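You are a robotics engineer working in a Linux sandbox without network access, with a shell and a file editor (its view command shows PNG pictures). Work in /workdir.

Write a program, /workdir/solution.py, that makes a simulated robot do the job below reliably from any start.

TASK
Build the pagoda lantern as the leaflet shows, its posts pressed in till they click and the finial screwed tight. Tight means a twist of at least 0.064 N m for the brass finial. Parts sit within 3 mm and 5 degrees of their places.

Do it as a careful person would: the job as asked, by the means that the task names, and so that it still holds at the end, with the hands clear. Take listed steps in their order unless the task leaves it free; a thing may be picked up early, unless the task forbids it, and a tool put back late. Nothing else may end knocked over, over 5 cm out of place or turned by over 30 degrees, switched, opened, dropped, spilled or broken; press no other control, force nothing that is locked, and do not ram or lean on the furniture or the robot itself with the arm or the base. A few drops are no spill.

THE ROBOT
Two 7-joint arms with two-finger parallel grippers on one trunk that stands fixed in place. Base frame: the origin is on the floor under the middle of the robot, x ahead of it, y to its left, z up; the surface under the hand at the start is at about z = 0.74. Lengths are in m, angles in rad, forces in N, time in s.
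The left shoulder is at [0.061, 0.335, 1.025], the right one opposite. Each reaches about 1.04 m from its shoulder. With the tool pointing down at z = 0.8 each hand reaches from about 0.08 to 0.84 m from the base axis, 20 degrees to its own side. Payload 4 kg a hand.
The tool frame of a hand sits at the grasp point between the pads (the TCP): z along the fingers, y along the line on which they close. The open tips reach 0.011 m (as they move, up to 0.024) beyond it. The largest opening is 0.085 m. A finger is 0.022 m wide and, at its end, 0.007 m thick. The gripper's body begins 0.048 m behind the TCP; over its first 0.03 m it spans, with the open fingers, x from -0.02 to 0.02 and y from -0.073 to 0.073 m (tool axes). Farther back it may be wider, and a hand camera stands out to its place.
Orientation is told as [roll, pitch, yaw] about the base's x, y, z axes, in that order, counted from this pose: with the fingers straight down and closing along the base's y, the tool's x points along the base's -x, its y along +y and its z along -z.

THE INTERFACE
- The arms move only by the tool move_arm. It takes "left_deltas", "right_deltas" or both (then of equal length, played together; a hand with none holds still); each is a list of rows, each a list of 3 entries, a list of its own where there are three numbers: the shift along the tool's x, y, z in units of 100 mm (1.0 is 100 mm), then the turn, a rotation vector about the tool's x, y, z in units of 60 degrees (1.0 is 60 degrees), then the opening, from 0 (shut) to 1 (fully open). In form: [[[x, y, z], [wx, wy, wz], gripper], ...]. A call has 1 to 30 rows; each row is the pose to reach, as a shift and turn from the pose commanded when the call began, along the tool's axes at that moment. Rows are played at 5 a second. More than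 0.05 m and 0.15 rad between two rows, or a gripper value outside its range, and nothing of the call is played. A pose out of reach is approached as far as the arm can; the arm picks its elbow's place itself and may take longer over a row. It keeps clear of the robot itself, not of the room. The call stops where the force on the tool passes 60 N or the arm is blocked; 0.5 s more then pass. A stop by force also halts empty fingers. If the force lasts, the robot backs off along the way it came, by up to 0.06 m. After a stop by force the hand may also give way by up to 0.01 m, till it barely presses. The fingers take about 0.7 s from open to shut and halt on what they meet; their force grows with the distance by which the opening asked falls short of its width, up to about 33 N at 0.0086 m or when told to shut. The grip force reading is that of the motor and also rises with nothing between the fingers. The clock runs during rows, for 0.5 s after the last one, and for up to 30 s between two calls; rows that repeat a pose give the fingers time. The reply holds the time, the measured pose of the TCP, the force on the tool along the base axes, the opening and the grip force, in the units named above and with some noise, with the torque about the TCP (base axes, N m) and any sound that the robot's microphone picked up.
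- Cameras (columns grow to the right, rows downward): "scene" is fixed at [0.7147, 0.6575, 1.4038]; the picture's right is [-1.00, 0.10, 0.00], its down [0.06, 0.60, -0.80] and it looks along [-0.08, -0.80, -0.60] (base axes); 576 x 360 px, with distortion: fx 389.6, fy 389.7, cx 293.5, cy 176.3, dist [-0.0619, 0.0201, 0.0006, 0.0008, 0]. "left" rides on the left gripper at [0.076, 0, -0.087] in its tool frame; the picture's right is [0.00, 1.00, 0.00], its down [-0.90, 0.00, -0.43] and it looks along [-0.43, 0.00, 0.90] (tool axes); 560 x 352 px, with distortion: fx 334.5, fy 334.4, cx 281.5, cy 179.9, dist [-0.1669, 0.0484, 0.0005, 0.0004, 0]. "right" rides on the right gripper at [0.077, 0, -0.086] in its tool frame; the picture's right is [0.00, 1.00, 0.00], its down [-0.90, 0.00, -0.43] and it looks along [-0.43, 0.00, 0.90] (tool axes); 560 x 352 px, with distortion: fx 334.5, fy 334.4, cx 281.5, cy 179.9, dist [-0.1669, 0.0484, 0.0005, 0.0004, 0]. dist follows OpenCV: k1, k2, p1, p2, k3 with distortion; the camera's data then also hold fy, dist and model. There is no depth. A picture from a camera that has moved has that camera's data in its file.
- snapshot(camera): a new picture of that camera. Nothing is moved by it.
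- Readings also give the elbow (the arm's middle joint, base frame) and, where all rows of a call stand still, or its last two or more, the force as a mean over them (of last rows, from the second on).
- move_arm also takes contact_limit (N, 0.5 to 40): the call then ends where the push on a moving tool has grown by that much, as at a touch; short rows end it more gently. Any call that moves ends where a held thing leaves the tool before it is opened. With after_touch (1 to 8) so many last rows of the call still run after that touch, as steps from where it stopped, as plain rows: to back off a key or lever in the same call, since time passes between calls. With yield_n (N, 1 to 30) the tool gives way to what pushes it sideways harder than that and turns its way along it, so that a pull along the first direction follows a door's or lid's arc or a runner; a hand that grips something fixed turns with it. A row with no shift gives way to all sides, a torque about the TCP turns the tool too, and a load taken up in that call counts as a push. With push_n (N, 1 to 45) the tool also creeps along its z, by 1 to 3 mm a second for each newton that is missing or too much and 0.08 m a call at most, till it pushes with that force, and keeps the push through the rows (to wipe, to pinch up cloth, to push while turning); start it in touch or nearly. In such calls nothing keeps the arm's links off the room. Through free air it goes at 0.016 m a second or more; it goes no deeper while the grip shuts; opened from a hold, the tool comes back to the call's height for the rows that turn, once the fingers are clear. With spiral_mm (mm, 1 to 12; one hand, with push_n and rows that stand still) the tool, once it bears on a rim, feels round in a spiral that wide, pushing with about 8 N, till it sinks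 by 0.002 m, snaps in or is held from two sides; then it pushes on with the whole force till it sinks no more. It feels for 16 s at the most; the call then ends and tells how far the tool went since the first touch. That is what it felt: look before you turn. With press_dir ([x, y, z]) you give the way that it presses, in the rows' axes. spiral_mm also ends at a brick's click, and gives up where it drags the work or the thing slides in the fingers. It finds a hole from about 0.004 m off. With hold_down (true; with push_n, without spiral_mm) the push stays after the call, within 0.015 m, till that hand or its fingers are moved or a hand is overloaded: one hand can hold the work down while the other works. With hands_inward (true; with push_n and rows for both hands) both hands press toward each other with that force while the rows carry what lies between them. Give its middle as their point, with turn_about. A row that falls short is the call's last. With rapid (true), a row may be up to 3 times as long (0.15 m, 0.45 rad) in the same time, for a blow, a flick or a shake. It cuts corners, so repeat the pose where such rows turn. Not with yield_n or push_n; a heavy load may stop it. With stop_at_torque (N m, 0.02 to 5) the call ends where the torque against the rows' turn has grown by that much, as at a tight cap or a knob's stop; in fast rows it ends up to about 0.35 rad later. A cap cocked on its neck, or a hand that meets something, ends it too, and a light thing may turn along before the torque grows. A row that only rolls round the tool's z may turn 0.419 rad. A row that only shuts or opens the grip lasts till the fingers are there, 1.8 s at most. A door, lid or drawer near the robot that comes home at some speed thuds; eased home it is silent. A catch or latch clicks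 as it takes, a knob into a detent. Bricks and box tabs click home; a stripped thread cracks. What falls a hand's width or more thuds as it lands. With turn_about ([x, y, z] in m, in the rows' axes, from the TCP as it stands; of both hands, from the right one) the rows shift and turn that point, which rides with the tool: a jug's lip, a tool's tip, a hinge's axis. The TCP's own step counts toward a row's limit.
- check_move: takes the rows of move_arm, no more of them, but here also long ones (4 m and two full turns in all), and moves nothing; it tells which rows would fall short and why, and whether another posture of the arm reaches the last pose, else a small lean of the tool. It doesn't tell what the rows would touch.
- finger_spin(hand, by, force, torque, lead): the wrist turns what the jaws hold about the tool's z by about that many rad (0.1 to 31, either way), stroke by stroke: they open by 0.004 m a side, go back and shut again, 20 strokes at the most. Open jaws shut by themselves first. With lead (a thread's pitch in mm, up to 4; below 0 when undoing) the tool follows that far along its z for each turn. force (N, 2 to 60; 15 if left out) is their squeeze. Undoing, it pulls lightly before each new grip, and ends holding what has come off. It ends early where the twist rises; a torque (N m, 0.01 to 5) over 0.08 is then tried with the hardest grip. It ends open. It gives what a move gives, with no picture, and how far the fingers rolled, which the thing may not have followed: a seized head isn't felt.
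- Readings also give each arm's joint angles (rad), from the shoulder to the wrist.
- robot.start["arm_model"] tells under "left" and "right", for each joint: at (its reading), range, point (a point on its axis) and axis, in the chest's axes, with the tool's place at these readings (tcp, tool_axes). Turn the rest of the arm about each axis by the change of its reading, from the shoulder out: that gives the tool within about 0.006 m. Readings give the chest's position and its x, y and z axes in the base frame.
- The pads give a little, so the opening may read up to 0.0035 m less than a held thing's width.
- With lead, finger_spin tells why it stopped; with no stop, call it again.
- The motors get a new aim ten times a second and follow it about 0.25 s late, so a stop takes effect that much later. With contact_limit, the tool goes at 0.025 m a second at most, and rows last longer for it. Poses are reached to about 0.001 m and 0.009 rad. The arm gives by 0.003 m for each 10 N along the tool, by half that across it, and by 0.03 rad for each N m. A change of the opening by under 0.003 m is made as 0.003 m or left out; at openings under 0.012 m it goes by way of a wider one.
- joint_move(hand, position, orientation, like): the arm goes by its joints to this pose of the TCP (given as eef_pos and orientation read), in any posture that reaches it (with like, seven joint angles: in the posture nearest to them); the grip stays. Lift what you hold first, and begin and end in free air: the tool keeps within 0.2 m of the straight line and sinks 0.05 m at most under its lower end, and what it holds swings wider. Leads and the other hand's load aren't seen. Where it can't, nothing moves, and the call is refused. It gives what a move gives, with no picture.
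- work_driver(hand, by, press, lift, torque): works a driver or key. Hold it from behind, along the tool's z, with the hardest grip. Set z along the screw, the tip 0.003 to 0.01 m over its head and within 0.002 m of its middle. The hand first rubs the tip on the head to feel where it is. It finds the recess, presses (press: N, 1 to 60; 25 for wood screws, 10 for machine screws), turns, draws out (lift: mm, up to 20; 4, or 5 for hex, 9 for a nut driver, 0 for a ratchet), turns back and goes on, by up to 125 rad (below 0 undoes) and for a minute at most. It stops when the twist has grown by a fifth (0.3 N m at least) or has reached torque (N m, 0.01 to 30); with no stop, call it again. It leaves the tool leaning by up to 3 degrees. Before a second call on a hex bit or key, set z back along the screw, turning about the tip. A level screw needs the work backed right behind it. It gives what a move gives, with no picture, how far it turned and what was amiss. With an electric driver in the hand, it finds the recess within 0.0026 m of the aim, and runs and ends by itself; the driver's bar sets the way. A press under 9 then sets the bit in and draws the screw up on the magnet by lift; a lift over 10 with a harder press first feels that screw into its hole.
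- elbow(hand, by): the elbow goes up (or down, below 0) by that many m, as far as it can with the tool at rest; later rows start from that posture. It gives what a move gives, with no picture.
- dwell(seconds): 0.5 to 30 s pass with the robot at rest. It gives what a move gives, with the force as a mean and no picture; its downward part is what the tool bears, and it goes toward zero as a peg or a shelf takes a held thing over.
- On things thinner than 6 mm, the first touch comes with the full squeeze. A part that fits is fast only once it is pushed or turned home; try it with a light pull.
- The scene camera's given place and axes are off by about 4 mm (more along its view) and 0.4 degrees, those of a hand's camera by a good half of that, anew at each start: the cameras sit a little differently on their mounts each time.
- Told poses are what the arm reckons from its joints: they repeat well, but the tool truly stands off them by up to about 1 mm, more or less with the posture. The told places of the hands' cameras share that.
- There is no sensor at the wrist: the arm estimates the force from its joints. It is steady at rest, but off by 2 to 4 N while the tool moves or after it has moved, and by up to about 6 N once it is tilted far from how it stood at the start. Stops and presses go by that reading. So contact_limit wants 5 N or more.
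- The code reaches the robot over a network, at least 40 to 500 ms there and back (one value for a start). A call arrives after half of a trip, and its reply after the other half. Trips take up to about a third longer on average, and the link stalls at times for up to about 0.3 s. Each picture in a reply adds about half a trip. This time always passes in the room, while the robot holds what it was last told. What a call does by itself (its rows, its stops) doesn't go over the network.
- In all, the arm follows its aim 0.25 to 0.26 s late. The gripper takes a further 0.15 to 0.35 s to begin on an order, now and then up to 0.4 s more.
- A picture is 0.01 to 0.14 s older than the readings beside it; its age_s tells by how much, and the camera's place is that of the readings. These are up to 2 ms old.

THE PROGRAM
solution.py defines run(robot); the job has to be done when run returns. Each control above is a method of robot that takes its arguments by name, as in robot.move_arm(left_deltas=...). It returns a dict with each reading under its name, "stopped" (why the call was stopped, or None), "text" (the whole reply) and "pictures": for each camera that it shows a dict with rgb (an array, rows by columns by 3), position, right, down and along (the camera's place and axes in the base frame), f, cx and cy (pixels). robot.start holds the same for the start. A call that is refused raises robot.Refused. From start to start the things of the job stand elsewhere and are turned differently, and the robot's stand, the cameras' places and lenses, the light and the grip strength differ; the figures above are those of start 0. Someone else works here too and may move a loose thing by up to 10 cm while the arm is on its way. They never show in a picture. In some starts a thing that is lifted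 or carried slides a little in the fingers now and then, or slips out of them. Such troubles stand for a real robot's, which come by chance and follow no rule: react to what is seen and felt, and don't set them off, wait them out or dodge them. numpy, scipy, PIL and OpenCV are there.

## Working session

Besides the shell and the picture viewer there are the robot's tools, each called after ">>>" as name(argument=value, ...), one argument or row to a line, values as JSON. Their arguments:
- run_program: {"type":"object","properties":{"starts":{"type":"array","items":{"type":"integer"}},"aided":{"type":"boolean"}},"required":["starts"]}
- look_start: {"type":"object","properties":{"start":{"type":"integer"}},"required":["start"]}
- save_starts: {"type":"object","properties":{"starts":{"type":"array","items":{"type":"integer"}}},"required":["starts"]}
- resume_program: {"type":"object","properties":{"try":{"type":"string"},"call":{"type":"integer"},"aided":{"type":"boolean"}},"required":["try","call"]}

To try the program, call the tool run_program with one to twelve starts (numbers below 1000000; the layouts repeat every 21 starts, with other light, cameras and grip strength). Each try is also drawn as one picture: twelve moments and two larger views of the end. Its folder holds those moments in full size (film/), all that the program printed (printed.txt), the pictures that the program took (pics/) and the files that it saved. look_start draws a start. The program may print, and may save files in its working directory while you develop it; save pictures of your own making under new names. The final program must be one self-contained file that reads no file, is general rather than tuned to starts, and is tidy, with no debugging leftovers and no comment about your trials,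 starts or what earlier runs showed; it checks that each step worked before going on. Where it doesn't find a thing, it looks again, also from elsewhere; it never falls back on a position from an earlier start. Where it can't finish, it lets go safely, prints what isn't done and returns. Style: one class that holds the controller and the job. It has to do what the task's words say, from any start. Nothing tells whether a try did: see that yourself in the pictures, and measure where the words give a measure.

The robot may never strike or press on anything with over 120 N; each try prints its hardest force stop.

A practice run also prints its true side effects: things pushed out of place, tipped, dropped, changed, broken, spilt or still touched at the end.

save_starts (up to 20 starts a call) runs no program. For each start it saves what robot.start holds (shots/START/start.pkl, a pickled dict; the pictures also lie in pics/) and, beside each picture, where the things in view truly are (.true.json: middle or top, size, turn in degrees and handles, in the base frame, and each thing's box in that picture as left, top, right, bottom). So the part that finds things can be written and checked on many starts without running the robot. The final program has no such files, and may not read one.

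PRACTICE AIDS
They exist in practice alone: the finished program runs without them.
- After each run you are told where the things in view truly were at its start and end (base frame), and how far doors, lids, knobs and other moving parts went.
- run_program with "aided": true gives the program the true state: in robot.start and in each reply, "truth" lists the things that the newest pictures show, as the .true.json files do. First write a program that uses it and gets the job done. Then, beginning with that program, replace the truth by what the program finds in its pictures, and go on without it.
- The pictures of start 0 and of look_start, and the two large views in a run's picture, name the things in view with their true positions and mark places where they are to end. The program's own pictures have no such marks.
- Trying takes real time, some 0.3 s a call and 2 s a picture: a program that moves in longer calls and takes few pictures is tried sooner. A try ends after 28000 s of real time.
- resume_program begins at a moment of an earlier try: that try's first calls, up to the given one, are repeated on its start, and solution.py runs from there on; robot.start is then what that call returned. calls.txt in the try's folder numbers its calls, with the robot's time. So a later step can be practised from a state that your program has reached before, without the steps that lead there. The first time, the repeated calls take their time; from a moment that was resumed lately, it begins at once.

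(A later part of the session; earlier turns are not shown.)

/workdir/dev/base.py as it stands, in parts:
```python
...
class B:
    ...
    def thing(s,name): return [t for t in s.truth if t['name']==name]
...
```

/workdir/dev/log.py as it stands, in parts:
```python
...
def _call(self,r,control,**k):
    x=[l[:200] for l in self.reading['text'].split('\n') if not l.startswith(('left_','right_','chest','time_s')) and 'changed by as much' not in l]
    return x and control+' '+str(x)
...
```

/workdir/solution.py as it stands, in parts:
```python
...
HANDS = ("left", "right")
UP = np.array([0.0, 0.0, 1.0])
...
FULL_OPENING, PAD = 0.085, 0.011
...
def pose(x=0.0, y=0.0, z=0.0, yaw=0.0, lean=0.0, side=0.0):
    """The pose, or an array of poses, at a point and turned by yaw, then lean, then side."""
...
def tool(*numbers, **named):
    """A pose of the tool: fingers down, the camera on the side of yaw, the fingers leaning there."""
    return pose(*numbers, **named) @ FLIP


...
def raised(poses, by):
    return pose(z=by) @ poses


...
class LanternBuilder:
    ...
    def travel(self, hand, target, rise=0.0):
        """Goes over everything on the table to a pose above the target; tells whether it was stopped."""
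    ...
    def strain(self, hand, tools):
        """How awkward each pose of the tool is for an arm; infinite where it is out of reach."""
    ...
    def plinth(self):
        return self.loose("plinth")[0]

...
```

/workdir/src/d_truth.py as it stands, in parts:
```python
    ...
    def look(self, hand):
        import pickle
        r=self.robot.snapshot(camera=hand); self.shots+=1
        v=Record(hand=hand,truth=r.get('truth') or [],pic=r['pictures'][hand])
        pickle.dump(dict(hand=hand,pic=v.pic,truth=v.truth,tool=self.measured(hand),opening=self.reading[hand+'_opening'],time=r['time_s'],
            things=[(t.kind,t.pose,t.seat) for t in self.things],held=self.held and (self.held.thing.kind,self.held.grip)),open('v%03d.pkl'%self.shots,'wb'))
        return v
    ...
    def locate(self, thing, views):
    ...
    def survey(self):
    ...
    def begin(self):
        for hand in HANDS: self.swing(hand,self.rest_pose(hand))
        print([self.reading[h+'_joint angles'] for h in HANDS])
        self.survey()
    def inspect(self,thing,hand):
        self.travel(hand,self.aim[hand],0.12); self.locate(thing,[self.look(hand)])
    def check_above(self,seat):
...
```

```bash
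cd /workdir && python3 - <<'EOF'
s=open('src/d_truth.py').read()
s=s.replace("time=r['time_s']","time=self.reading['time_s'],tag=self.tag").replace("    shots=0\n","    shots=0\n    tag=''\n")
s=s.replace("""        self.survey()
    def inspect(""","""        self.tag='survey'; self.survey(); self.tag='cal'
        for hand in HANDS[::-1]:
            for yaw,lean in ((-1.3,0.35),(0,0.05),(0,0.75),(1.3,0.35)):
                self.view(hand,self.plinth.pose[:3,3]+0.024*UP,yaw,lean,0.24)
        self.tag=''
    def view(self,hand,point,yaw,lean,far):
        bearing=self.bearing(hand,pose(*point))
        for share in np.linspace(1,0,6):
            target=tool(*point,bearing+share*yaw,share*lean+(1-share)*0.75)@pose(-0.076+far*0.3,0.0,0.087-far*0.954)
            if np.isfinite(self.strain(hand,raised(target,0.02))): break
        self.opening[hand]=FULL_OPENING
        self.travel(hand,target)
        return self.look(hand)
    def inspect(""")
s=s.replace("self.travel(hand,self.aim[hand],0.12); self.locate(thing,[self.look(hand)])","self.locate(thing,[self.view(hand,thing.pose[:3,3]+0.024*UP,0.0,0.44,0.26)])")
open('src/d_truth.py','w').write(s)
EOF
sed -i "s/('left_','right_','chest','time_s')/('left_','right_','left j','right j','chest','time_s')/" dev/log.py
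cat src/{a_head,b_arm,c_plan,d_truth,e_job}.py dev/log.py > solution.py && python3 -c "import solution"
```

```text
(no output)
```

>>> run_program(
  starts=[2,4],
  aided=true,
)

```text
start 2: the program ran to its end; ended at 307 s after 150 calls; force stops 0; side effects: lant pane3 is still touched; picture: runs/016_start2/film.png
truly, at the start (base frame, m): lantern plinth middle [0.655, -0.021, 0.756], turned -84.0 degrees; fretwork pane middle [0.625, 0.258, 0.793], turned 6.0 degrees; fretwork pane middle [0.63, 0.208, 0.793], turned 6.0 degrees; fretwork pane middle [0.636, 0.159, 0.793], turned 6.0 degrees; fretwork pane middle [0.641, 0.109, 0.793], turned 6.0 degrees; pink votive middle [0.743, 0.214, 0.77], turned 68.0 degrees; pagoda roof middle [0.817, -0.225, 0.784], turned -78.0 degrees; grooved post middle [0.618, -0.154, 0.808], turned -105.0 degrees; grooved post middle [0.602, -0.212, 0.808], turned -105.0 degrees; grooved post middle [0.66, -0.228, 0.808], turned -105.0 degrees; grooved post middle [0.676, -0.17, 0.808], turned -105.0 degrees; brass finial middle [0.817, 0.001, 0.754], turned -147.0 degrees; pane block middle [0.633, 0.184, 0.753], turned -84.0 degrees; post block middle [0.639, -0.191, 0.751], turned -105.0 degrees; drip pan middle [0.66, -0.438, 0.765], turned -90.0 degrees; drip pan middle [0.66, -0.525, 0.765], turned -90.0 degrees
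truly, at the end (base frame, m): lantern plinth middle [0.655, -0.021, 0.756], turned -84.0 degrees; fretwork pane middle [0.651, 0.029, 0.811], turned 6.0 degrees; fretwork pane middle [0.63, 0.208, 0.793], turned 6.0 degrees; fretwork pane middle [0.636, 0.159, 0.793], turned 6.0 degrees; fretwork pane middle [0.498, -0.45, 0.989], turned 0.0 degrees; pink votive middle [0.655, -0.021, 0.794], turned 66.0 degrees; pagoda roof middle [0.817, -0.225, 0.784], turned -78.0 degrees; grooved post middle [0.7, 0.034, 0.811], turned -84.0 degrees; grooved post middle [0.6, 0.024, 0.811], turned -84.0 degrees; grooved post middle [0.71, -0.066, 0.811], turned -84.0 degrees; grooved post middle [0.61, -0.076, 0.811], turned -84.0 degrees; brass finial middle [0.781, 0.11, 0.754], turned -21.0 degrees; drip pan middle [0.66, -0.438, 0.765], turned -90.0 degrees; drip pan middle [0.66, -0.525, 0.765], turned -90.0 degrees; drip pan middle [0.66, -0.612, 0.765], turned -90.0 degrees; drip pan middle [0.738, -0.481, 0.765], turned -90.0 degrees
snap']
 138.2 take post right True cost 0.1 [0.673, -0.169, 0.862, -0.262, 0.2, -0.0] op 0.0160 q [0.099, 0.855, -0.41, 1.239, 0.508, 0.981, -0.876]
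  inhand post [-0.3 -0.3 -1. ] tilt 1
 145.2 lower short 0.5 [0.608, -0.076, 0.866, 0.107, 0.194, -0.002] q [0.194, 0.799, -0.508, 1.384, 0.564, 0.916, -0.75]
 155.1 call move_arm ['heard: snap']
 155.1 push 15 F [-2.3, -2.3, 14.8]
 156.3 press height -0.9 ['heard: snap']
 164.5 take post right True cost 0.2 [0.599, -0.211, 0.862, -0.262, 0.2, -0.0] op 0.0160 q [0.044, 0.682, -0.375, 1.588, 0.496, 0.794, -0.913]
  inhand post [ 0.3 -0.7 -0.3] tilt 0
 175.6 lower short 0.2 [0.597, 0.024, 0.865, 0.11, 0.206, -0.002] q [0.407, 0.874, -0.464, 1.211, 0.56, 1.002, -0.859]
 196.8 call move_arm ['heard: snap']
 196.8 push 15 F [-1.5, 1.8, 14.3]
 198.1 press height -1.1 ['heard: snap']
 206.5 take post left True cost 0.3 [0.614, -0.153, 0.862, -0.262, 0.3, -0.0] op 0.0160 q [1.014, 1.052, 0.665, 0.888, -0.496, 1.061, -0.272]
  inhand post [-0.5 -0.6  0.6] tilt 0
 215.2 lower short 8.9 [0.696, 0.034, 0.874, 0.108, 0.304, 0.0] q [0.819, 0.984, 0.749, 1.054, -0.534, 1.019, -0.304]
 218.7 call move_arm ['the left tool went since the first touch: [0.0009, -0.0007, -0.0092]', 'stopped in row 3 (left hand): it sank and bears again, or is held from two sides; the commanded pose is now the measured one']
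 218.7 push 12 F [-1.2, 0.7, 0.6]
 218.7 feel_in short 0.0
 228.6 push 15 F [-0.6, 1.1, 14.9]
 230.4 call move_arm ['heard: snap']
 230.4 push 25 F [-4.3, 3.3, 25.3]
 231.7 press height -0.9 ['heard: snap']
 240.1 take votive left True cost 0.2 [0.742, 0.214, 0.805, 0.14, 0.1, 0.0] op 0.0397 q [0.4, 1.119, 0.625, 0.881, -0.574, 1.183, -0.054]
  inhand votive [-0.5 -0.4 -0.8] tilt 0
 249.6 lower short 0.4 [0.654, -0.021, 0.828, 0.107, 0.101, 0.0] q [0.778, 1.101, 0.648, 0.843, -0.543, 1.246, -0.415]
 260.9 take pane left True cost 1.2 [0.624, 0.258, 0.836, 0.105, 0.1, -0.0] op 0.0032 q [0.482, 0.806, 0.606, 1.482, -0.524, 0.913, 0.154]
  inhand pane [ 0.4 -0.5  0.1] tilt 0
 273.9 lower short 0.2 [0.649, 0.029, 0.854, 0.107, 0.1, 0.002] q [0.75, 0.997, 0.635, 0.995, -0.508, 1.203, -0.325]
 295.0 take pane right True cost 1.3 [0.637, 0.109, 0.836, 0.105, 0.3, -0.0] op 0.0032 q [0.569, 1.049, -0.398, 0.93, 0.613, 1.021, -0.908]
  inhand pane [ 0.9 -0.1  0.2] tilt 0
 301.4 lower short 101.8 [0.657, -0.071, 0.955, 0.107, 0.298, 0.003] q [0.213, 0.737, -0.48, 1.197, 0.511, 1.035, -0.646]
Not finished: a pane doesn't enter its grooves

start 4: the program ran to its end; ended at 817 s after 343 calls; force stops 0; side effects: none; picture: runs/016_start4/film.png
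truly, at the start (base frame, m): lantern plinth middle [0.765, 0.21, 0.756], turned 6.0 degrees; fretwork pane middle [0.599, 0.325, 0.793], turned -3.0 degrees; fretwork pane middle [0.596, 0.275, 0.793], turned -3.0 degrees; fretwork pane middle [0.593, 0.225, 0.793], turned -3.0 degrees; fretwork pane middle [0.59, 0.175, 0.793], turned -3.0 degrees; pink votive middle [0.569, -0.103, 0.77], turned -32.0 degrees; pagoda roof middle [0.713, -0.008, 0.784], turned -98.0 degrees; grooved post middle [0.572, -0.182, 0.808], turned -89.0 degrees; grooved post middle [0.573, -0.242, 0.808], turned -89.0 degrees; grooved post middle [0.633, -0.241, 0.808], turned -89.0 degrees; grooved post middle [0.632, -0.181, 0.808], turned -89.0 degrees; brass finial middle [0.578, 0.051, 0.754], turned 111.0 degrees; post block middle [0.602, -0.211, 0.751], turned -89.0 degrees; pane block middle [0.595, 0.25, 0.753], turned -93.0 degrees; drip pan middle [0.61, -0.338, 0.765], turned -90.0 degrees; drip pan middle [0.61, -0.425, 0.765], turned -90.0 degrees
truly, at the end (base frame, m): lantern plinth middle [0.779, 0.252, 0.756], turned 32.0 degrees; fretwork pane middle [0.753, 0.294, 0.811], turned 32.0 degrees; fretwork pane middle [0.806, 0.21, 0.811], turned 32.0 degrees; fretwork pane middle [0.823, 0.278, 0.811], turned -58.0 degrees; fretwork pane middle [0.737, 0.225, 0.811], turned -58.0 degrees; pink votive middle [0.78, 0.252, 0.794], turned -57.0 degrees; pagoda roof middle [0.779, 0.252, 0.904], turned -147.0 degrees; grooved post middle [0.764, 0.183, 0.811], turned -58.0 degrees; grooved post middle [0.848, 0.236, 0.811], turned -57.0 degrees; grooved post middle [0.711, 0.268, 0.811], turned -148.0 degrees; brass finial middle [0.779, 0.252, 0.959], turned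 -57.0 degrees; drip pan middle [0.61, -0.425, 0.765], turned -90.0 degrees; drip pan middle [0.61, -0.512, 0.765], turned -90.0 degrees; drip pan middle [0.61, -0.338, 0.765], turned -90.0 degrees; drip pan middle [0.688, -0.469, 0.765], turned -90.0 degrees; drip pan middle [0.688, -0.381, 0.765], turned -90.0 degrees
33 q [0.38, 0.592, 0.206, 1.927, -0.176, 0.243, -0.012]
  inhand pane [-0.2 -0.3 -1.2] tilt 0
 414.0 lower short 0.7 [0.815, 0.287, 0.853, -0.892, 0.4, 0.0] q [-0.127, 1.115, -0.173, 0.702, -0.19, 1.105, 1.028]
 425.4 take pane left True cost 2.4 [0.591, 0.275, 0.835, -0.052, 0.4, -0.0] op 0.0033 q [0.222, 0.581, 0.15, 1.944, -0.253, 0.23, 0.176]
  inhand pane [ 0.  -0.4 -0.8] tilt 0
 439.8 lower short 0.2 [0.806, 0.211, 0.853, 0.683, 0.4, -0.005] q [0.459, 1.131, 0.576, 0.73, -0.225, 1.101, -0.86]
 450.4 take roof left True cost 0.7 [0.708, -0.007, 0.826, -0.14, 0.4, -0.0] op 0.0318 q [0.677, 0.965, 0.295, 1.134, -0.134, 0.696, -0.319]
  inhand roof [ 0.5 -0.3 -0.7] tilt 0
 459.6 lower short 0.6 [0.777, 0.256, 0.946, -0.892, 0.398, 0.0] q [-0.08, 0.915, -0.136, 0.827, -0.218, 1.162, 0.963]
 480.3 take finial right True cost 9.5 [0.581, 0.042, 0.77, -1.204, -0.584, -0.0] op 0.0266 q [0.086, 1.182, -0.611, 1.127, -0.035, 0.922, -1.532]
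 492.8 lower short 1.6 [0.646, -0.089, 0.772, 1.966, 0.9, 0.002] q [-0.276, 1.653, -1.477, 0.745, 0.649, 1.435, 1.621]
 494.8 put_aside finial -> True [ 0.64  -0.076  0.742] up 1.00
 514.8 take finial left True cost 0.3 [0.637, -0.074, 0.774, -0.476, 0.3, -0.0] op 0.0263 q [0.632, 1.004, 0.007, 1.18, 0.063, 0.658, -0.197]
  inhand finial [ 0.2  0.5 -0.7] tilt 0
 527.2 lower short 1.2 [0.776, 0.252, 0.98, -0.189, 0.298, -0.005] q [0.086, 0.85, -0.016, 0.806, -0.023, 1.189, 0.099]
 543.3 call move_arm ['stopped in row 16 (left hand): the torque grew by the amount asked; the commanded pose is now the measured one']
 552.4 call move_arm ['stopped in row 5 (left hand): the torque grew by the amount asked; the commanded pose is now the measured one']
 646.5 call move_arm ['stopped in row 3 (left hand): the torque grew by the amount asked; the commanded pose is now the measured one']
 678.7 call move_arm ['stopped in row 5 (left hand): the torque grew by the amount asked; the commanded pose is now the measured one']
 750.7 call move_arm ['stopped in row 6 (left hand): the torque grew by the amount asked; the commanded pose is now the measured one']
 782.0 call move_arm ['stopped in row 6 (left hand): the torque grew by the amount asked; the commanded pose is now the measured one']
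 797.9 call finger_spin ['fingers rolled: 0.035', 'strokes: 2', 'stopped: the twist at the wrist rose to the torque asked for']
 810.2 call finger_spin ['fingers rolled: 0.017', 'strokes: 2', 'stopped: the twist at the wrist rose to the torque asked for']
```

```bash
cd /workdir; for R in $(ls -d runs/*|tail -2); do echo == $R; cut -c1-170 $R/printed.txt | head -75; done
```

```text
== runs/016_start2
[[-0.314, 0.239, 0.005, 1.656, -0.073, 1.056, 0.346], [-0.372, 0.241, -0.075, 1.655, -0.044, 1.056, 0.319]]
SURVEY 14.1
[('plinth', [0.655, -0.021]), ('pane', [0.625, 0.258]), ('pane', [0.63, 0.208]), ('pane', [0.636, 0.159]), ('pane', [0.641, 0.109]), ('votive', [0.743, 0.214]), ('roof', 
  70.5 bring_plinth_into_reach [ 0.655 -0.021  0.74 ] -1.47
  92.9 take finial right True cost 22.1 [0.812, -0.003, 0.769, 0.576, 0.716, 0.0] op 0.0269 q [0.096, 1.218, -0.597, 1.127, 1.072, 0.3, -0.504]
  98.5 lower short 1.0 [0.769, 0.106, 0.769, 1.36, 0.721, 0.002] q [0.133, 1.574, -1.361, 0.529, 0.838, 0.953, 0.915]
 100.1 put_aside finial -> True [0.766 0.093 0.753] up 0.09
 111.8 take post right True cost 0.1 [0.657, -0.227, 0.862, -0.262, 0.2, 0.0] op 0.0160 q [-0.035, 0.796, -0.457, 1.386, 0.548, 0.899, -0.85]
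  inhand post [-0.2 -0.8 -0.1] tilt 0
 118.9 lower short 0.3 [0.708, -0.066, 0.865, 0.105, 0.199, -0.002] q [0.215, 1.014, -0.536, 0.925, 0.581, 1.134, -0.586]
 128.7 call move_arm ['heard: snap']
 128.7 push 15 F [-0.3, 0.4, 14.6]
 130.0 press height -0.6 ['heard: snap']
 138.2 take post right True cost 0.1 [0.673, -0.169, 0.862, -0.262, 0.2, -0.0] op 0.0160 q [0.099, 0.855, -0.41, 1.239, 0.508, 0.981, -0.876]
  inhand post [-0.3 -0.3 -1. ] tilt 1
 145.2 lower short 0.5 [0.608, -0.076, 0.866, 0.107, 0.194, -0.002] q [0.194, 0.799, -0.508, 1.384, 0.564, 0.916, -0.75]
 155.1 call move_arm ['heard: snap']
 155.1 push 15 F [-2.3, -2.3, 14.8]
 156.3 press height -0.9 ['heard: snap']
 164.5 take post right True cost 0.2 [0.599, -0.211, 0.862, -0.262, 0.2, -0.0] op 0.0160 q [0.044, 0.682, -0.375, 1.588, 0.496, 0.794, -0.913]
  inhand post [ 0.3 -0.7 -0.3] tilt 0
 175.6 lower short 0.2 [0.597, 0.024, 0.865, 0.11, 0.206, -0.002] q [0.407, 0.874, -0.464, 1.211, 0.56, 1.002, -0.859]
 196.8 call move_arm ['heard: snap']
 196.8 push 15 F [-1.5, 1.8, 14.3]
 198.1 press height -1.1 ['heard: snap']
 206.5 take post left True cost 0.3 [0.614, -0.153, 0.862, -0.262, 0.3, -0.0] op 0.0160 q [1.014, 1.052, 0.665, 0.888, -0.496, 1.061, -0.272]
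  inhand post [-0.5 -0.6  0.6] tilt 0
 215.2 lower short 8.9 [0.696, 0.034, 0.874, 0.108, 0.304, 0.0] q [0.819, 0.984, 0.749, 1.054, -0.534, 1.019, -0.304]
 218.7 call move_arm ['the left tool went since the first touch: [0.0009, -0.0007, -0.0092]', 'stopped in row 3 (left hand): it sank and bears again, or is held from two 
 218.7 push 12 F [-1.2, 0.7, 0.6]
 218.7 feel_in short 0.0
 228.6 push 15 F [-0.6, 1.1, 14.9]
 230.4 call move_arm ['heard: snap']
 230.4 push 25 F [-4.3, 3.3, 25.3]
 231.7 press height -0.9 ['heard: snap']
 240.1 take votive left True cost 0.2 [0.742, 0.214, 0.805, 0.14, 0.1, 0.0] op 0.0397 q [0.4, 1.119, 0.625, 0.881, -0.574, 1.183, -0.054]
  inhand votive [-0.5 -0.4 -0.8] tilt 0
 249.6 lower short 0.4 [0.654, -0.021, 0.828, 0.107, 0.101, 0.0] q [0.778, 1.101, 0.648, 0.843, -0.543, 1.246, -0.415]
 260.9 take pane left True cost 1.2 [0.624, 0.258, 0.836, 0.105, 0.1, -0.0] op 0.0032 q [0.482, 0.806, 0.606, 1.482, -0.524, 0.913, 0.154]
  inhand pane [ 0.4 -0.5  0.1] tilt 0
 273.9 lower short 0.2 [0.649, 0.029, 0.854, 0.107, 0.1, 0.002] q [0.75, 0.997, 0.635, 0.995, -0.508, 1.203, -0.325]
 295.0 take pane right True cost 1.3 [0.637, 0.109, 0.836, 0.105, 0.3, -0.0] op 0.0032 q [0.569, 1.049, -0.398, 0.93, 0.613, 1.021, -0.908]
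  inhand pane [ 0.9 -0.1  0.2] tilt 0
 301.4 lower short 101.8 [0.657, -0.071, 0.955, 0.107, 0.298, 0.003] q [0.213, 0.737, -0.48, 1.197, 0.511, 1.035, -0.646]
Not finished: a pane doesn't enter its grooves
== runs/016_start4
[[-0.344, 0.239, -0.037, 1.658, -0.058, 1.054, 0.335], [-0.353, 0.239, -0.047, 1.658, -0.056, 1.051, 0.333]]
SURVEY 14.4
[('plinth', [0.765, 0.21]), ('pane', [0.599, 0.325]), ('pane', [0.596, 0.275]), ('pane', [0.593, 0.225]), ('pane', [0.59, 0.175]), ('votive', [0.569, -0.103]), ('roof', [
  84.2 take plinth left True cost 0.0 [0.763, 0.211, 0.788, -0.419, 0.2, -0.0] op 0.0522 q [0.305, 1.091, 0.422, 0.953, -0.518, 0.993, 0.538]
  NOT THERE plinth [0.764 0.21  0.756] [([0.792, 0.262, 0.756], 0)]
SURVEY 96.0
[('plinth', [0.792, 0.262]), ('pane', [0.599, 0.325]), ('pane', [0.596, 0.275]), ('pane', [0.593, 0.225]), ('pane', [0.59, 0.175]), ('votive', [0.569, -0.103]), ('roof', 
 117.4 take plinth left False cost 0.0 [0.5, 0.452, 1.03, 0.0, 0.2, -0.0] op 0.0847 q [0.309, 0.288, 0.824, 1.677, -0.344, 1.105, 0.607]
 137.1 take plinth left True cost 0.0 [0.79, 0.262, 0.788, -0.192, 0.2, 0.0] op 0.0522 q [0.272, 1.159, 0.574, 0.836, -0.632, 1.08, 0.386]
 156.5 take plinth left True cost 0.0 [0.776, 0.237, 0.788, -0.244, 0.2, 0.0] op 0.0500 q [0.305, 1.124, 0.52, 0.908, -0.585, 1.03, 0.407]
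 164.4 bring_plinth_into_reach [0.778 0.252 0.74 ] 0.68
 181.6 take post left True cost 0.5 [0.572, -0.178, 0.862, -1.553, 0.3, -0.0] op 0.0159 q [0.728, 1.011, 0.126, 0.859, -0.377, 1.105, 1.019]
  inhand post [0.3 0.3 1.7] tilt 0
 192.7 lower short -0.5 [0.768, 0.185, 0.864, -0.889, 0.307, 0.005] q [0.202, 0.995, 0.243, 0.895, -0.476, 1.086, 0.984]
 203.4 call move_arm ['heard: snap']
 203.4 push 15 F [-4.2, 1.3, 14.5]
 204.7 press height -1.2 ['heard: snap']
 216.7 take post left True cost 1.1 [0.573, -0.237, 0.861, -1.553, 0.4, -0.0] op 0.0159 q [0.728, 1.087, 0.049, 0.724, -0.391, 1.087, 0.988]
  inhand post [ 0.1  0.1 -1. ] tilt 0
 228.8 lower short 0.8 [0.781, 0.319, 0.864, 0.68, 0.407, 0.003] q [0.447, 1.033, 0.771, 1.033, -0.45, 0.944, -0.553]
 240.6 push 15 F [0.2, 0.2, 14.5]
 242.6 call move_arm ['heard: snap']
 242.6 push 25 F [-6.8, 0.7, 25.5]
 243.9 press height -1.3 ['heard: snap']
 256.5 take post left True cost 1.2 [0.627, -0.181, 0.861, 0.017, 0.4, -0.0] op 0.0159 q [1.035, 1.129, 0.63, 0.721, -0.309, 1.1, -0.731]
  inhand post [ 0.3 -0.1 -0.3] tilt 0
 265.8 lower short 11.3 [0.706, 0.264, 0.876, -0.894, 0.395, 0.003] q [-0.063, 0.794, -0.031, 1.307, -0.394, 0.836, 1.173]
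 269.3 call move_arm ['the left tool went since the first touch: [-0.0009, -0.0003, -0.0119]', 'heard: snap', 'stopped in row 3 (left hand): it sank and bears again, or i
 269.3 push 12 F [-0.6, 0.1, 0.5]
 269.3 feel_in short -0.7
 285.0 take post left True cost 2.6 [0.633, -0.233, 0.86, -1.553, 0.6, -0.0] op 0.0159 q [0.531, 1.166, -0.241, 0.672, -0.316, 0.974, 1.096]
  inhand post [-1.1  0.6 -1.7] tilt 0
 298.9 lower short 1.5 [0.844, 0.252, 0.864, -0.882, 0.6, -0.004] q [-0.129, 1.115, -0.138, 0.761, -0.449, 0.963, 1.176]
 310.2 call move_arm ['heard: snap']
 310.2 push 15 F [-4.8, 0.9, 13.7]
 312.3 press height -1.1 ['heard: snap']
 325.7 take votive left True cost 2.1 [0.568, -0.102, 0.805, -0.559, 0.1, -0.0] op 0.0400 q [0.81, 1.007, 0.232, 1.026, -0.208, 1.035, -0.031]
  inhand votive [ 0.1 -0.1 -0.7] tilt 0
 338.2 lower short 0.3 [0.778, 0.253, 0.829, -0.888, 0.099, 0.0] q [0.094, 1.183, 0.091, 0.534, -0.161, 1.361, 0.853]
 349.6 take pane left True cost 0.3 [0.587, 0.175, 0.836, -0.052, 0.2, -0.0] op 0.0033 q [0.501, 0.674, 0.291, 1.672, -0.223, 0.627, -0.068]
  inhand pane [-0.2  0.2 -1. ] tilt 0
 361.7 lower short 1.0 [0.738, 0.223, 0.854, -0.894, 0.203, 0.004] q [0.098, 0.963, 0.017, 0.956, -0.176, 1.084, 0.876]
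 372.9 take pane left True cost 0.3 [0.598, 0.325, 0.836, -0.052, 0.1, -0.0] op 0.0033 q [0.154, 0.695, 0.244, 1.595, -0.234, 0.78, 0.241]
  inhand pane [-0.8  0.1 -0.7] tilt 0
 386.8 lower short 0.2 [0.747, 0.29, 0.855, 0.679, 0.099, 0.0] q [0.239, 1.047, 0.454, 0.805, -0.342, 1.272, -0.602]
 397.7 take pane left True cost 2.3 [0.588, 0.225, 0.835, -0.052, 0.4, -0.0] op 0.0033 q [0.38, 0.592, 0.206, 1.927, -0.176, 0.243, -0.012]
  inhand pane [-0.2 -0.3 -1.2] tilt 0
 414.0 lower short 0.7 [0.815, 0.287, 0.853, -0.892, 0.4, 0.0] q [-0.127, 1.115, -0.173, 0.702, -0.19, 1.105, 1.028]
 425.4 take pane left True cost 2.4 [0.591, 0.275, 0.835, -0.052, 0.4, -0.0] op 0.0033 q [0.222, 0.581, 0.15, 1.944, -0.253, 0.23, 0.176]
  inhand pane [ 0.  -0.4 -0.8] tilt 0
 439.8 lower short 0.2 [0.806, 0.211, 0.853, 0.683, 0.4, -0.005] q [0.459, 1.131, 0.576, 0.73, -0.225, 1.101, -0.86]
 450.4 take roof left True cost 0.7 [0.708, -0.007, 0.826, -0.14, 0.4, -0.0] op 0.0318 q [0.677, 0.965, 0.295, 1.134, -0.134, 0.696, -0.319]
  inhand roof [ 0.5 -0.3 -0.7] tilt 0
 459.6 lower short 0.6 [0.777, 0.256, 0.946, -0.892, 0.398, 0.0] q [-0.08, 0.915, -0.136, 0.827, -0.218, 1.162, 0.963]
 480.3 take finial right True cost 9.5 [0.581, 0.042, 0.77, -1.204, -0.584, -0.0] op 0.0266 q [0.086, 1.182, -0.611, 1.127, -0.035, 0.922, -1.532]
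 492.8 lower short 1.6 [0.646, -0.089, 0.772, 1.966, 0.9, 0.002] q [-0.276, 1.653, -1.477, 0.745, 0.649, 1.435, 1.621]
 494.8 put_aside finial -> True [ 0.64  -0.076  0.742] up 1.00
 514.8 take finial left True cost 0.3 [0.637, -0.074, 0.774, -0.476, 0.3, -0.0] op 0.0263 q [0.632, 1.004, 0.007, 1.18, 0.063, 0.658, -0.197]
  inhand finial [ 0.2  0.5 -0.7] tilt 0
 527.2 lower short 1.2 [0.776, 0.252, 0.98, -0.189, 0.298, -0.005] q [0.086, 0.85, -0.016, 0.806, -0.023, 1.189, 0.099]
 543.3 call move_arm ['stopped in row 16 (left hand): the torque grew by the amount asked; the commanded pose is now the measured one']
 552.4 call move_arm ['stopped in row 5 (left hand): the torque grew by the amount asked; the commanded pose is now the measured one']
 646.5 call move_arm ['stopped in row 3 (left hand): the torque grew by the amount asked; the commanded pose is now the measured one']
 678.7 call move_arm ['stopped in row 5 (left hand): the torque grew by the amount asked; the commanded pose is now the measured one']
 750.7 call move_arm ['stopped in row 6 (left hand): the torque grew by the amount asked; the commanded pose is now the measured one']
 782.0 call move_arm ['stopped in row 6 (left hand): the torque grew by the amount asked; the commanded pose is now the measured one']
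 797.9 call finger_spin ['fingers rolled: 0.035', 'strokes: 2', 'stopped: the twist at the wrist rose to the torque asked for']
 810.2 call finger_spin ['fingers rolled: 0.017', 'strokes: 2', 'stopped: the twist at the wrist rose to the torque asked for']
```

```bash
cd /workdir; ls; ls runs dev src; cat src/a_head.py src/b_arm.py
```

```text
dev
pics
runs
sheet.py
shots
solution.py
src
start0
view
dev:
base.py
cam.py
e1.py
fit1.py
log.py
mont.py
ortho.py
t_dbg.py
t_job.py
t_plan.py
truthworld.py

runs:
002_start1
003_start0
004_start0
005_start0
006_start0
007_start1
008_start1
009_start1
010_start1
011_start1
012_start1
013_start1
014_start1
015_start2
015_start4
016_start2
016_start4

src:
a_head.py
b_arm.py
c_plan.py
d_truth.py
e_job.py
"""Builds the pagoda lantern: four posts, the votive, four panes, the roof and the finial.

Poses are 4 x 4 matrices in the base frame. A thing's own frame lies in the middle of its
foot, with z up its axis. Lengths are in m, angles in rad, forces in N.
"""
from types import SimpleNamespace as Record

import cv2
import numpy as np
from scipy.ndimage import gaussian_filter1d, map_coordinates
from scipy.optimize import least_squares
from scipy.spatial.transform import Rotation

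HANDS = ("left", "right")
UP = np.array([0.0, 0.0, 1.0])
TABLE = 0.74

# The arm and the gripper.
UPPER_ARM, FOREARM, WRIST, REACH = 0.4208, 0.3143, 0.3095, 0.724
FULL_OPENING, PAD = 0.085, 0.011
FLIP = np.diag([1.0, -1.0, -1.0, 1.0])

# The map of the table: its corner, the size of a cell and the number of cells.
MAP_CORNER, CELL, MAP_SIZE = np.array([0.3, -0.7]), 0.002, (400, 700)

# The room that each thing takes, as boxes (half length, half width, bottom, top).
BOXES = {
    "plinth": [(0.072, 0.072, 0.0, 0.024), (0.026, 0.026, 0.024, 0.033)],
    "post": [(0.008, 0.008, 0.0, 0.117)],
    "votive": [(0.02, 0.02, 0.0, 0.06)],
    "pane": [(0.0455, 0.0015, 0.0, 0.094)],
    "roof": [(0.081, 0.081, 0.0, 0.03), (0.048, 0.048, 0.03, 0.046), (0.028, 0.028, 0.046, 0.06),
             (0.016, 0.016, 0.06, 0.08), (0.003, 0.003, 0.08, 0.089)],
    "finial": [(0.0135, 0.0135, 0.0, 0.04)],
    "post block": [(0.055, 0.055, 0.0, 0.022)],
    "pane block": [(0.055, 0.095, 0.0, 0.026)],
}

# How each part is held: its width and the jaws' gap around it, the height of the grip on it,
# the least height of a fingertip over the table, the number of ways round, the greatest lean.
GRIPS = {
    "plinth": Record(width=0.052, gap=0.07, height=0.03, floor=0.0255, ways=24, lean=0.31),
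    "post": Record(width=0.016, gap=0.032, height=0.099, floor=0.0035, ways=4, lean=1.05),
    "votive": Record(width=0.04, gap=0.054, height=0.053, floor=0.0035, ways=24, lean=1.05),
    "pane": Record(width=0.003, gap=0.018, height=0.077, floor=0.0035, ways=2, lean=0.85),
    "roof": Record(width=0.032, gap=0.052, height=0.07, floor=0.0605, ways=4, lean=0.75),
    "finial": Record(width=0.027, gap=0.044, height=0.022, floor=0.0035, ways=36, lean=1.05),
}
FINIAL_LYING = Record(tilt=1.47, height=0.0115)
STUD_HEIGHT, THREAD_LENGTH, THREAD_PITCH = 0.086, 0.006, 0.001
TIGHT = 0.13
STOPOVER = 3.0


def pose(x=0.0, y=0.0, z=0.0, yaw=0.0, lean=0.0, side=0.0):
    """The pose, or an array of poses, at a point and turned by yaw, then lean, then side."""
    x, y, z, yaw, lean, side = np.broadcast_arrays(x, y, z, yaw, lean, side)
    turns = Rotation.from_euler("ZYX", np.stack([yaw, -lean, side], -1).reshape(-1, 3))
    result = np.tile(np.eye(4), x.shape + (1, 1))
    result[..., :3, :3] = turns.as_matrix().reshape(x.shape + (3, 3))
    result[..., :3, 3] = np.stack([x, y, z], -1)
    return result


def tool(*numbers, **named):
    """A pose of the tool: fingers down, the camera on the side of yaw, the fingers leaning there."""
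    return pose(*numbers, **named) @ FLIP


def tool_numbers(tools, near=0.0):
    """The inverse of tool(), with the yaw that lies nearest to the given one."""
    yaw = near + wrap(np.arctan2(tools[..., 1, 0], tools[..., 0, 0]) - near)
    lean = np.arcsin(np.clip(tools[..., 2, 0], -1, 1))
    side = np.arctan2(-tools[..., 2, 1], -tools[..., 2, 2])
    return np.concatenate([tools[..., :3, 3], np.stack([yaw, lean, side], -1)], -1)


def wrap(angle):
    return (angle + np.pi) % (2 * np.pi) - np.pi


def unit(vectors):
    return vectors / (np.linalg.norm(vectors, axis=-1, keepdims=True) + 1e-12)


def raised(poses, by):
    return pose(z=by) @ poses


def placed(poses, points):
    """Points given in the frame of a pose, or of each pose, in the base frame."""
    return points @ np.swapaxes(poses[..., :3, :3], -1, -2) + poses[..., None, :3, 3]


def distance(first, second):
    return np.linalg.norm(first[..., :3, 3] - second[..., :3, 3], axis=-1)


def yaw_of(frame):
    return np.arctan2(frame[1, 0], frame[0, 0])


def upright(frame):
    return frame[2, 2] > 0.9


def box_points(box, count=2):
    length, width, bottom, top = box
    steps = np.linspace(-1, 1, count)
    return np.array([(length * a, width * b, (bottom + top + (top - bottom) * c) / 2)
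                     for a in steps for b in steps for c in steps])


def fingertip(opening):
    """How far the fingertips reach beyond the TCP."""
    return np.sqrt(0.0575 ** 2 - (opening / 2 - 0.0057) ** 2) - 0.033


def hand_points(opening):
    """Points on the fingers, and on the rest of the hand, in the tool frame."""
    half, tip = opening / 2, fingertip(opening)
    outline = [(0, 0, 11), (7, 0, 11), (0, 8, 11), (8, 8, 11), (0, 16, 11), (10, 16, 11),
               (0, 26, 11), (12, 26, 11), (0, 37, 11), (8, 40, 19), (15, 42, 19), (24, 44, 13),
               (32, 51, 13), (36, 60, 10), (6, 52, 19), (18, 54, 19)]
    fingers = [(a * width / 1e3, b * (half + out / 1e3), tip - back / 1e3)
               for out, back, width in outline for a in (-1, 0, 1) for b in (-1, 1)]
    body = [(x, y, -0.048) for x in (-0.02, 0, 0.02) for y in np.linspace(-1, 1, 9) * (half + 0.04)]
    body += [(x, y, z) for x in (-0.02, 0.02) for y in np.linspace(-0.066, 0.066, 9) for z in (-0.062, -0.08)]
    body += [(x, y, -0.087 + 0.47 * (x - 0.076)) for x in np.linspace(0.04, 0.1, 5) for y in (-0.021, 0, 0.021)]
    body += [(x, y, z) for x, z in ((0.108, -0.1), (-0.045, -0.1), (-0.068, -0.1), (-0.068, -0.12),
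                                    (-0.068, -0.14)) for y in (-0.024, -0.008, 0.008, 0.024)]
    body += [(0.09, y, z) for y in np.linspace(-0.045, 0.045, 5) for z in (-0.15, -0.19)]
    body += [(0.046 * np.cos(a), 0.046 * np.sin(a), z) for a in np.arange(10) * np.pi / 5
             for z in np.linspace(-0.095, -0.35, 11)]
    return np.array(fingers), np.array(body)


def seats(kind):
    """Where parts of a kind belong, in the plinth's frame: a list of places, each in every way round."""
    quarters = np.arange(4) * np.pi / 2
    if kind == "post":
        return [pose(yaw=turn) @ pose(0.05, 0.05, 0.013, quarters) for turn in quarters]
    if kind == "pane":
        return [pose(yaw=turn) @ pose(0.0, 0.05, 0.024, quarters[::2]) for turn in quarters]
    if kind == "roof":
        return [pose(z=0.119, yaw=quarters)]
    height = 0.024 if kind == "votive" else 0.119 + STUD_HEIGHT
    return [pose(z=height, yaw=np.arange(12) * np.pi / 6)]


class LanternBuilder:
    """The controller of both arms, and the job."""

    def __init__(self, robot):
        self.robot = robot
        self.reading = robot.start
        chest, axes = np.array(robot.start["chest position"]), np.array(robot.start["chest axes"])
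        self.shoulder = {hand: chest + robot.start["arm_model"][hand]["point"][1] @ axes for hand in HANDS}
        self.aim = {hand: self.measured(hand) for hand in HANDS}
        self.opening = {hand: FULL_OPENING for hand in HANDS}
        self.mount = {hand: np.eye(4) for hand in HANDS}
        self.held = None
        self.sounds = []
        self.things = []
        self.clutter = np.full(MAP_SIZE, TABLE, np.float32)
        self.bare = np.zeros(MAP_SIZE, bool)

    # ---------------------------------------------------------------- moving the arms

    def call(self, control, **arguments):
        """Uses a control of the robot, keeps its readings and tells whether it was stopped."""
        self.reading = getattr(self.robot, control)(**arguments)
        self.sounds += [line for line in self.reading["text"].splitlines() if line.startswith("heard:")]
        return bool(self.reading["stopped"])

    def measured(self, hand):
        roll, pitch, yaw = self.reading[hand + "_orientation"]
        return pose(*self.reading[hand + "_eef_pos"], yaw, -pitch, roll) @ tool(yaw=np.pi)

    def bearing(self, hand, frame):
        x, y = frame[:2, 3] - self.shoulder[hand][:2]
        return np.arctan2(y, x)

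    def line(self, hand, start, end, step=0.04, turn_step=0.135):
        """Poses from start to end, turning the way round that keeps the wrist off its stop."""
        first, last = (tool_numbers(frame, self.bearing(hand, frame)) for frame in (start, end))
        change = last - first
        turn = np.hypot(change[3], np.linalg.norm(change[4:])) + 0.5 * min(abs(change[3]), abs(change[5]))
        count = int(max(np.linalg.norm(change[:3]) / step, turn / turn_step)) + 1
        return tool(*(first + change * np.linspace(0, 1, count + 1)[1:, None]).T)

    def play(self, hand, poses, **options):
        """Moves through the poses and tells whether it was stopped on the way."""
        for first in range(0, len(poses), 20):
            part = np.array(poses[first:first + 20])
            rows = [[(10 * step[:3, 3]).tolist(),
                     (Rotation.from_matrix(step[:3, :3]).as_rotvec() * 3 / np.pi).tolist(),
                     self.opening[hand] / FULL_OPENING] for step in np.linalg.inv(self.aim[hand]) @ part]
            stopped = self.call("move_arm", **{hand + "_deltas": rows}, **options)
            lost_track = stopped or "push_n" in options or distance(part[-1], self.measured(hand)) > 0.005
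            self.aim[hand] = self.measured(hand) if lost_track else part[-1]
            if stopped:
                return True
        return False

    def trim(self, hand, share):
        """In free air, takes a share of the tool's error for a slip in the reckoning of its aim."""
        aim = tool_numbers(self.aim[hand])
        self.aim[hand] = tool(*(aim + share * (tool_numbers(self.measured(hand), aim[3]) - aim)))

    def move(self, hand, target, step=0.04):
        """Moves straight through free air and tells whether it was stopped."""
        stopped = self.play(hand, self.line(hand, self.aim[hand], target, step))
        self.trim(hand, 0.6)
        return stopped

    def feel(self, hand, target, limit=6.0, step=0.004):
        """Moves straight until it touches something, and tells whether it did."""
        return self.play(hand, self.line(hand, self.aim[hand], target, step), contact_limit=limit)

    def push(self, hand, force, rows, **options):
        down = (-self.aim[hand][2, :3]).tolist()
        self.play(hand, [self.aim[hand]] * rows, push_n=force, press_dir=down, **options)

    def jaws(self, hand, opening):
        """Sets the jaws, waits for them and tells the width between them."""
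        self.opening[hand] = opening
        self.play(hand, [self.aim[hand]] * 3)
        return self.reading[hand + "_opening"]

    def swing(self, hand, target):
        """Goes by the joints into a posture with the elbow up and the wrist in mid range."""
        angles = Rotation.from_matrix((target @ tool(yaw=np.pi))[:3, :3]).as_euler("xyz")
        self.call("joint_move", hand=hand, position=target[:3, 3].tolist(), orientation=angles.tolist(),
                  like=[0.0, 0.5, -0.2, 1.5, 0.1, 1.0, 0.0])
        self.aim[hand] = self.measured(hand)

    def rest_pose(self, hand):
        return tool(0.5, 1.35 * self.shoulder[hand][1], 1.03, 0.0, 0.2)

    def travel(self, hand, target, rise=0.0):
        """Goes over everything on the table to a pose above the target; tells whether it was stopped."""
        for other in HANDS:
            if other != hand and distance(self.aim[other], self.rest_pose(other)) > 0.05:
                self.play(other, self.route(other, self.aim[other], self.rest_pose(other), self.things))
        held = self.held if self.held and self.held.hand == hand else None
        others = [thing for thing in self.things if not (held and thing is held.thing)]
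        stopped = self.play(hand, self.route(hand, self.aim[hand], raised(target, rise), others, held))
        self.trim(hand, 0.6)
        return stopped
```

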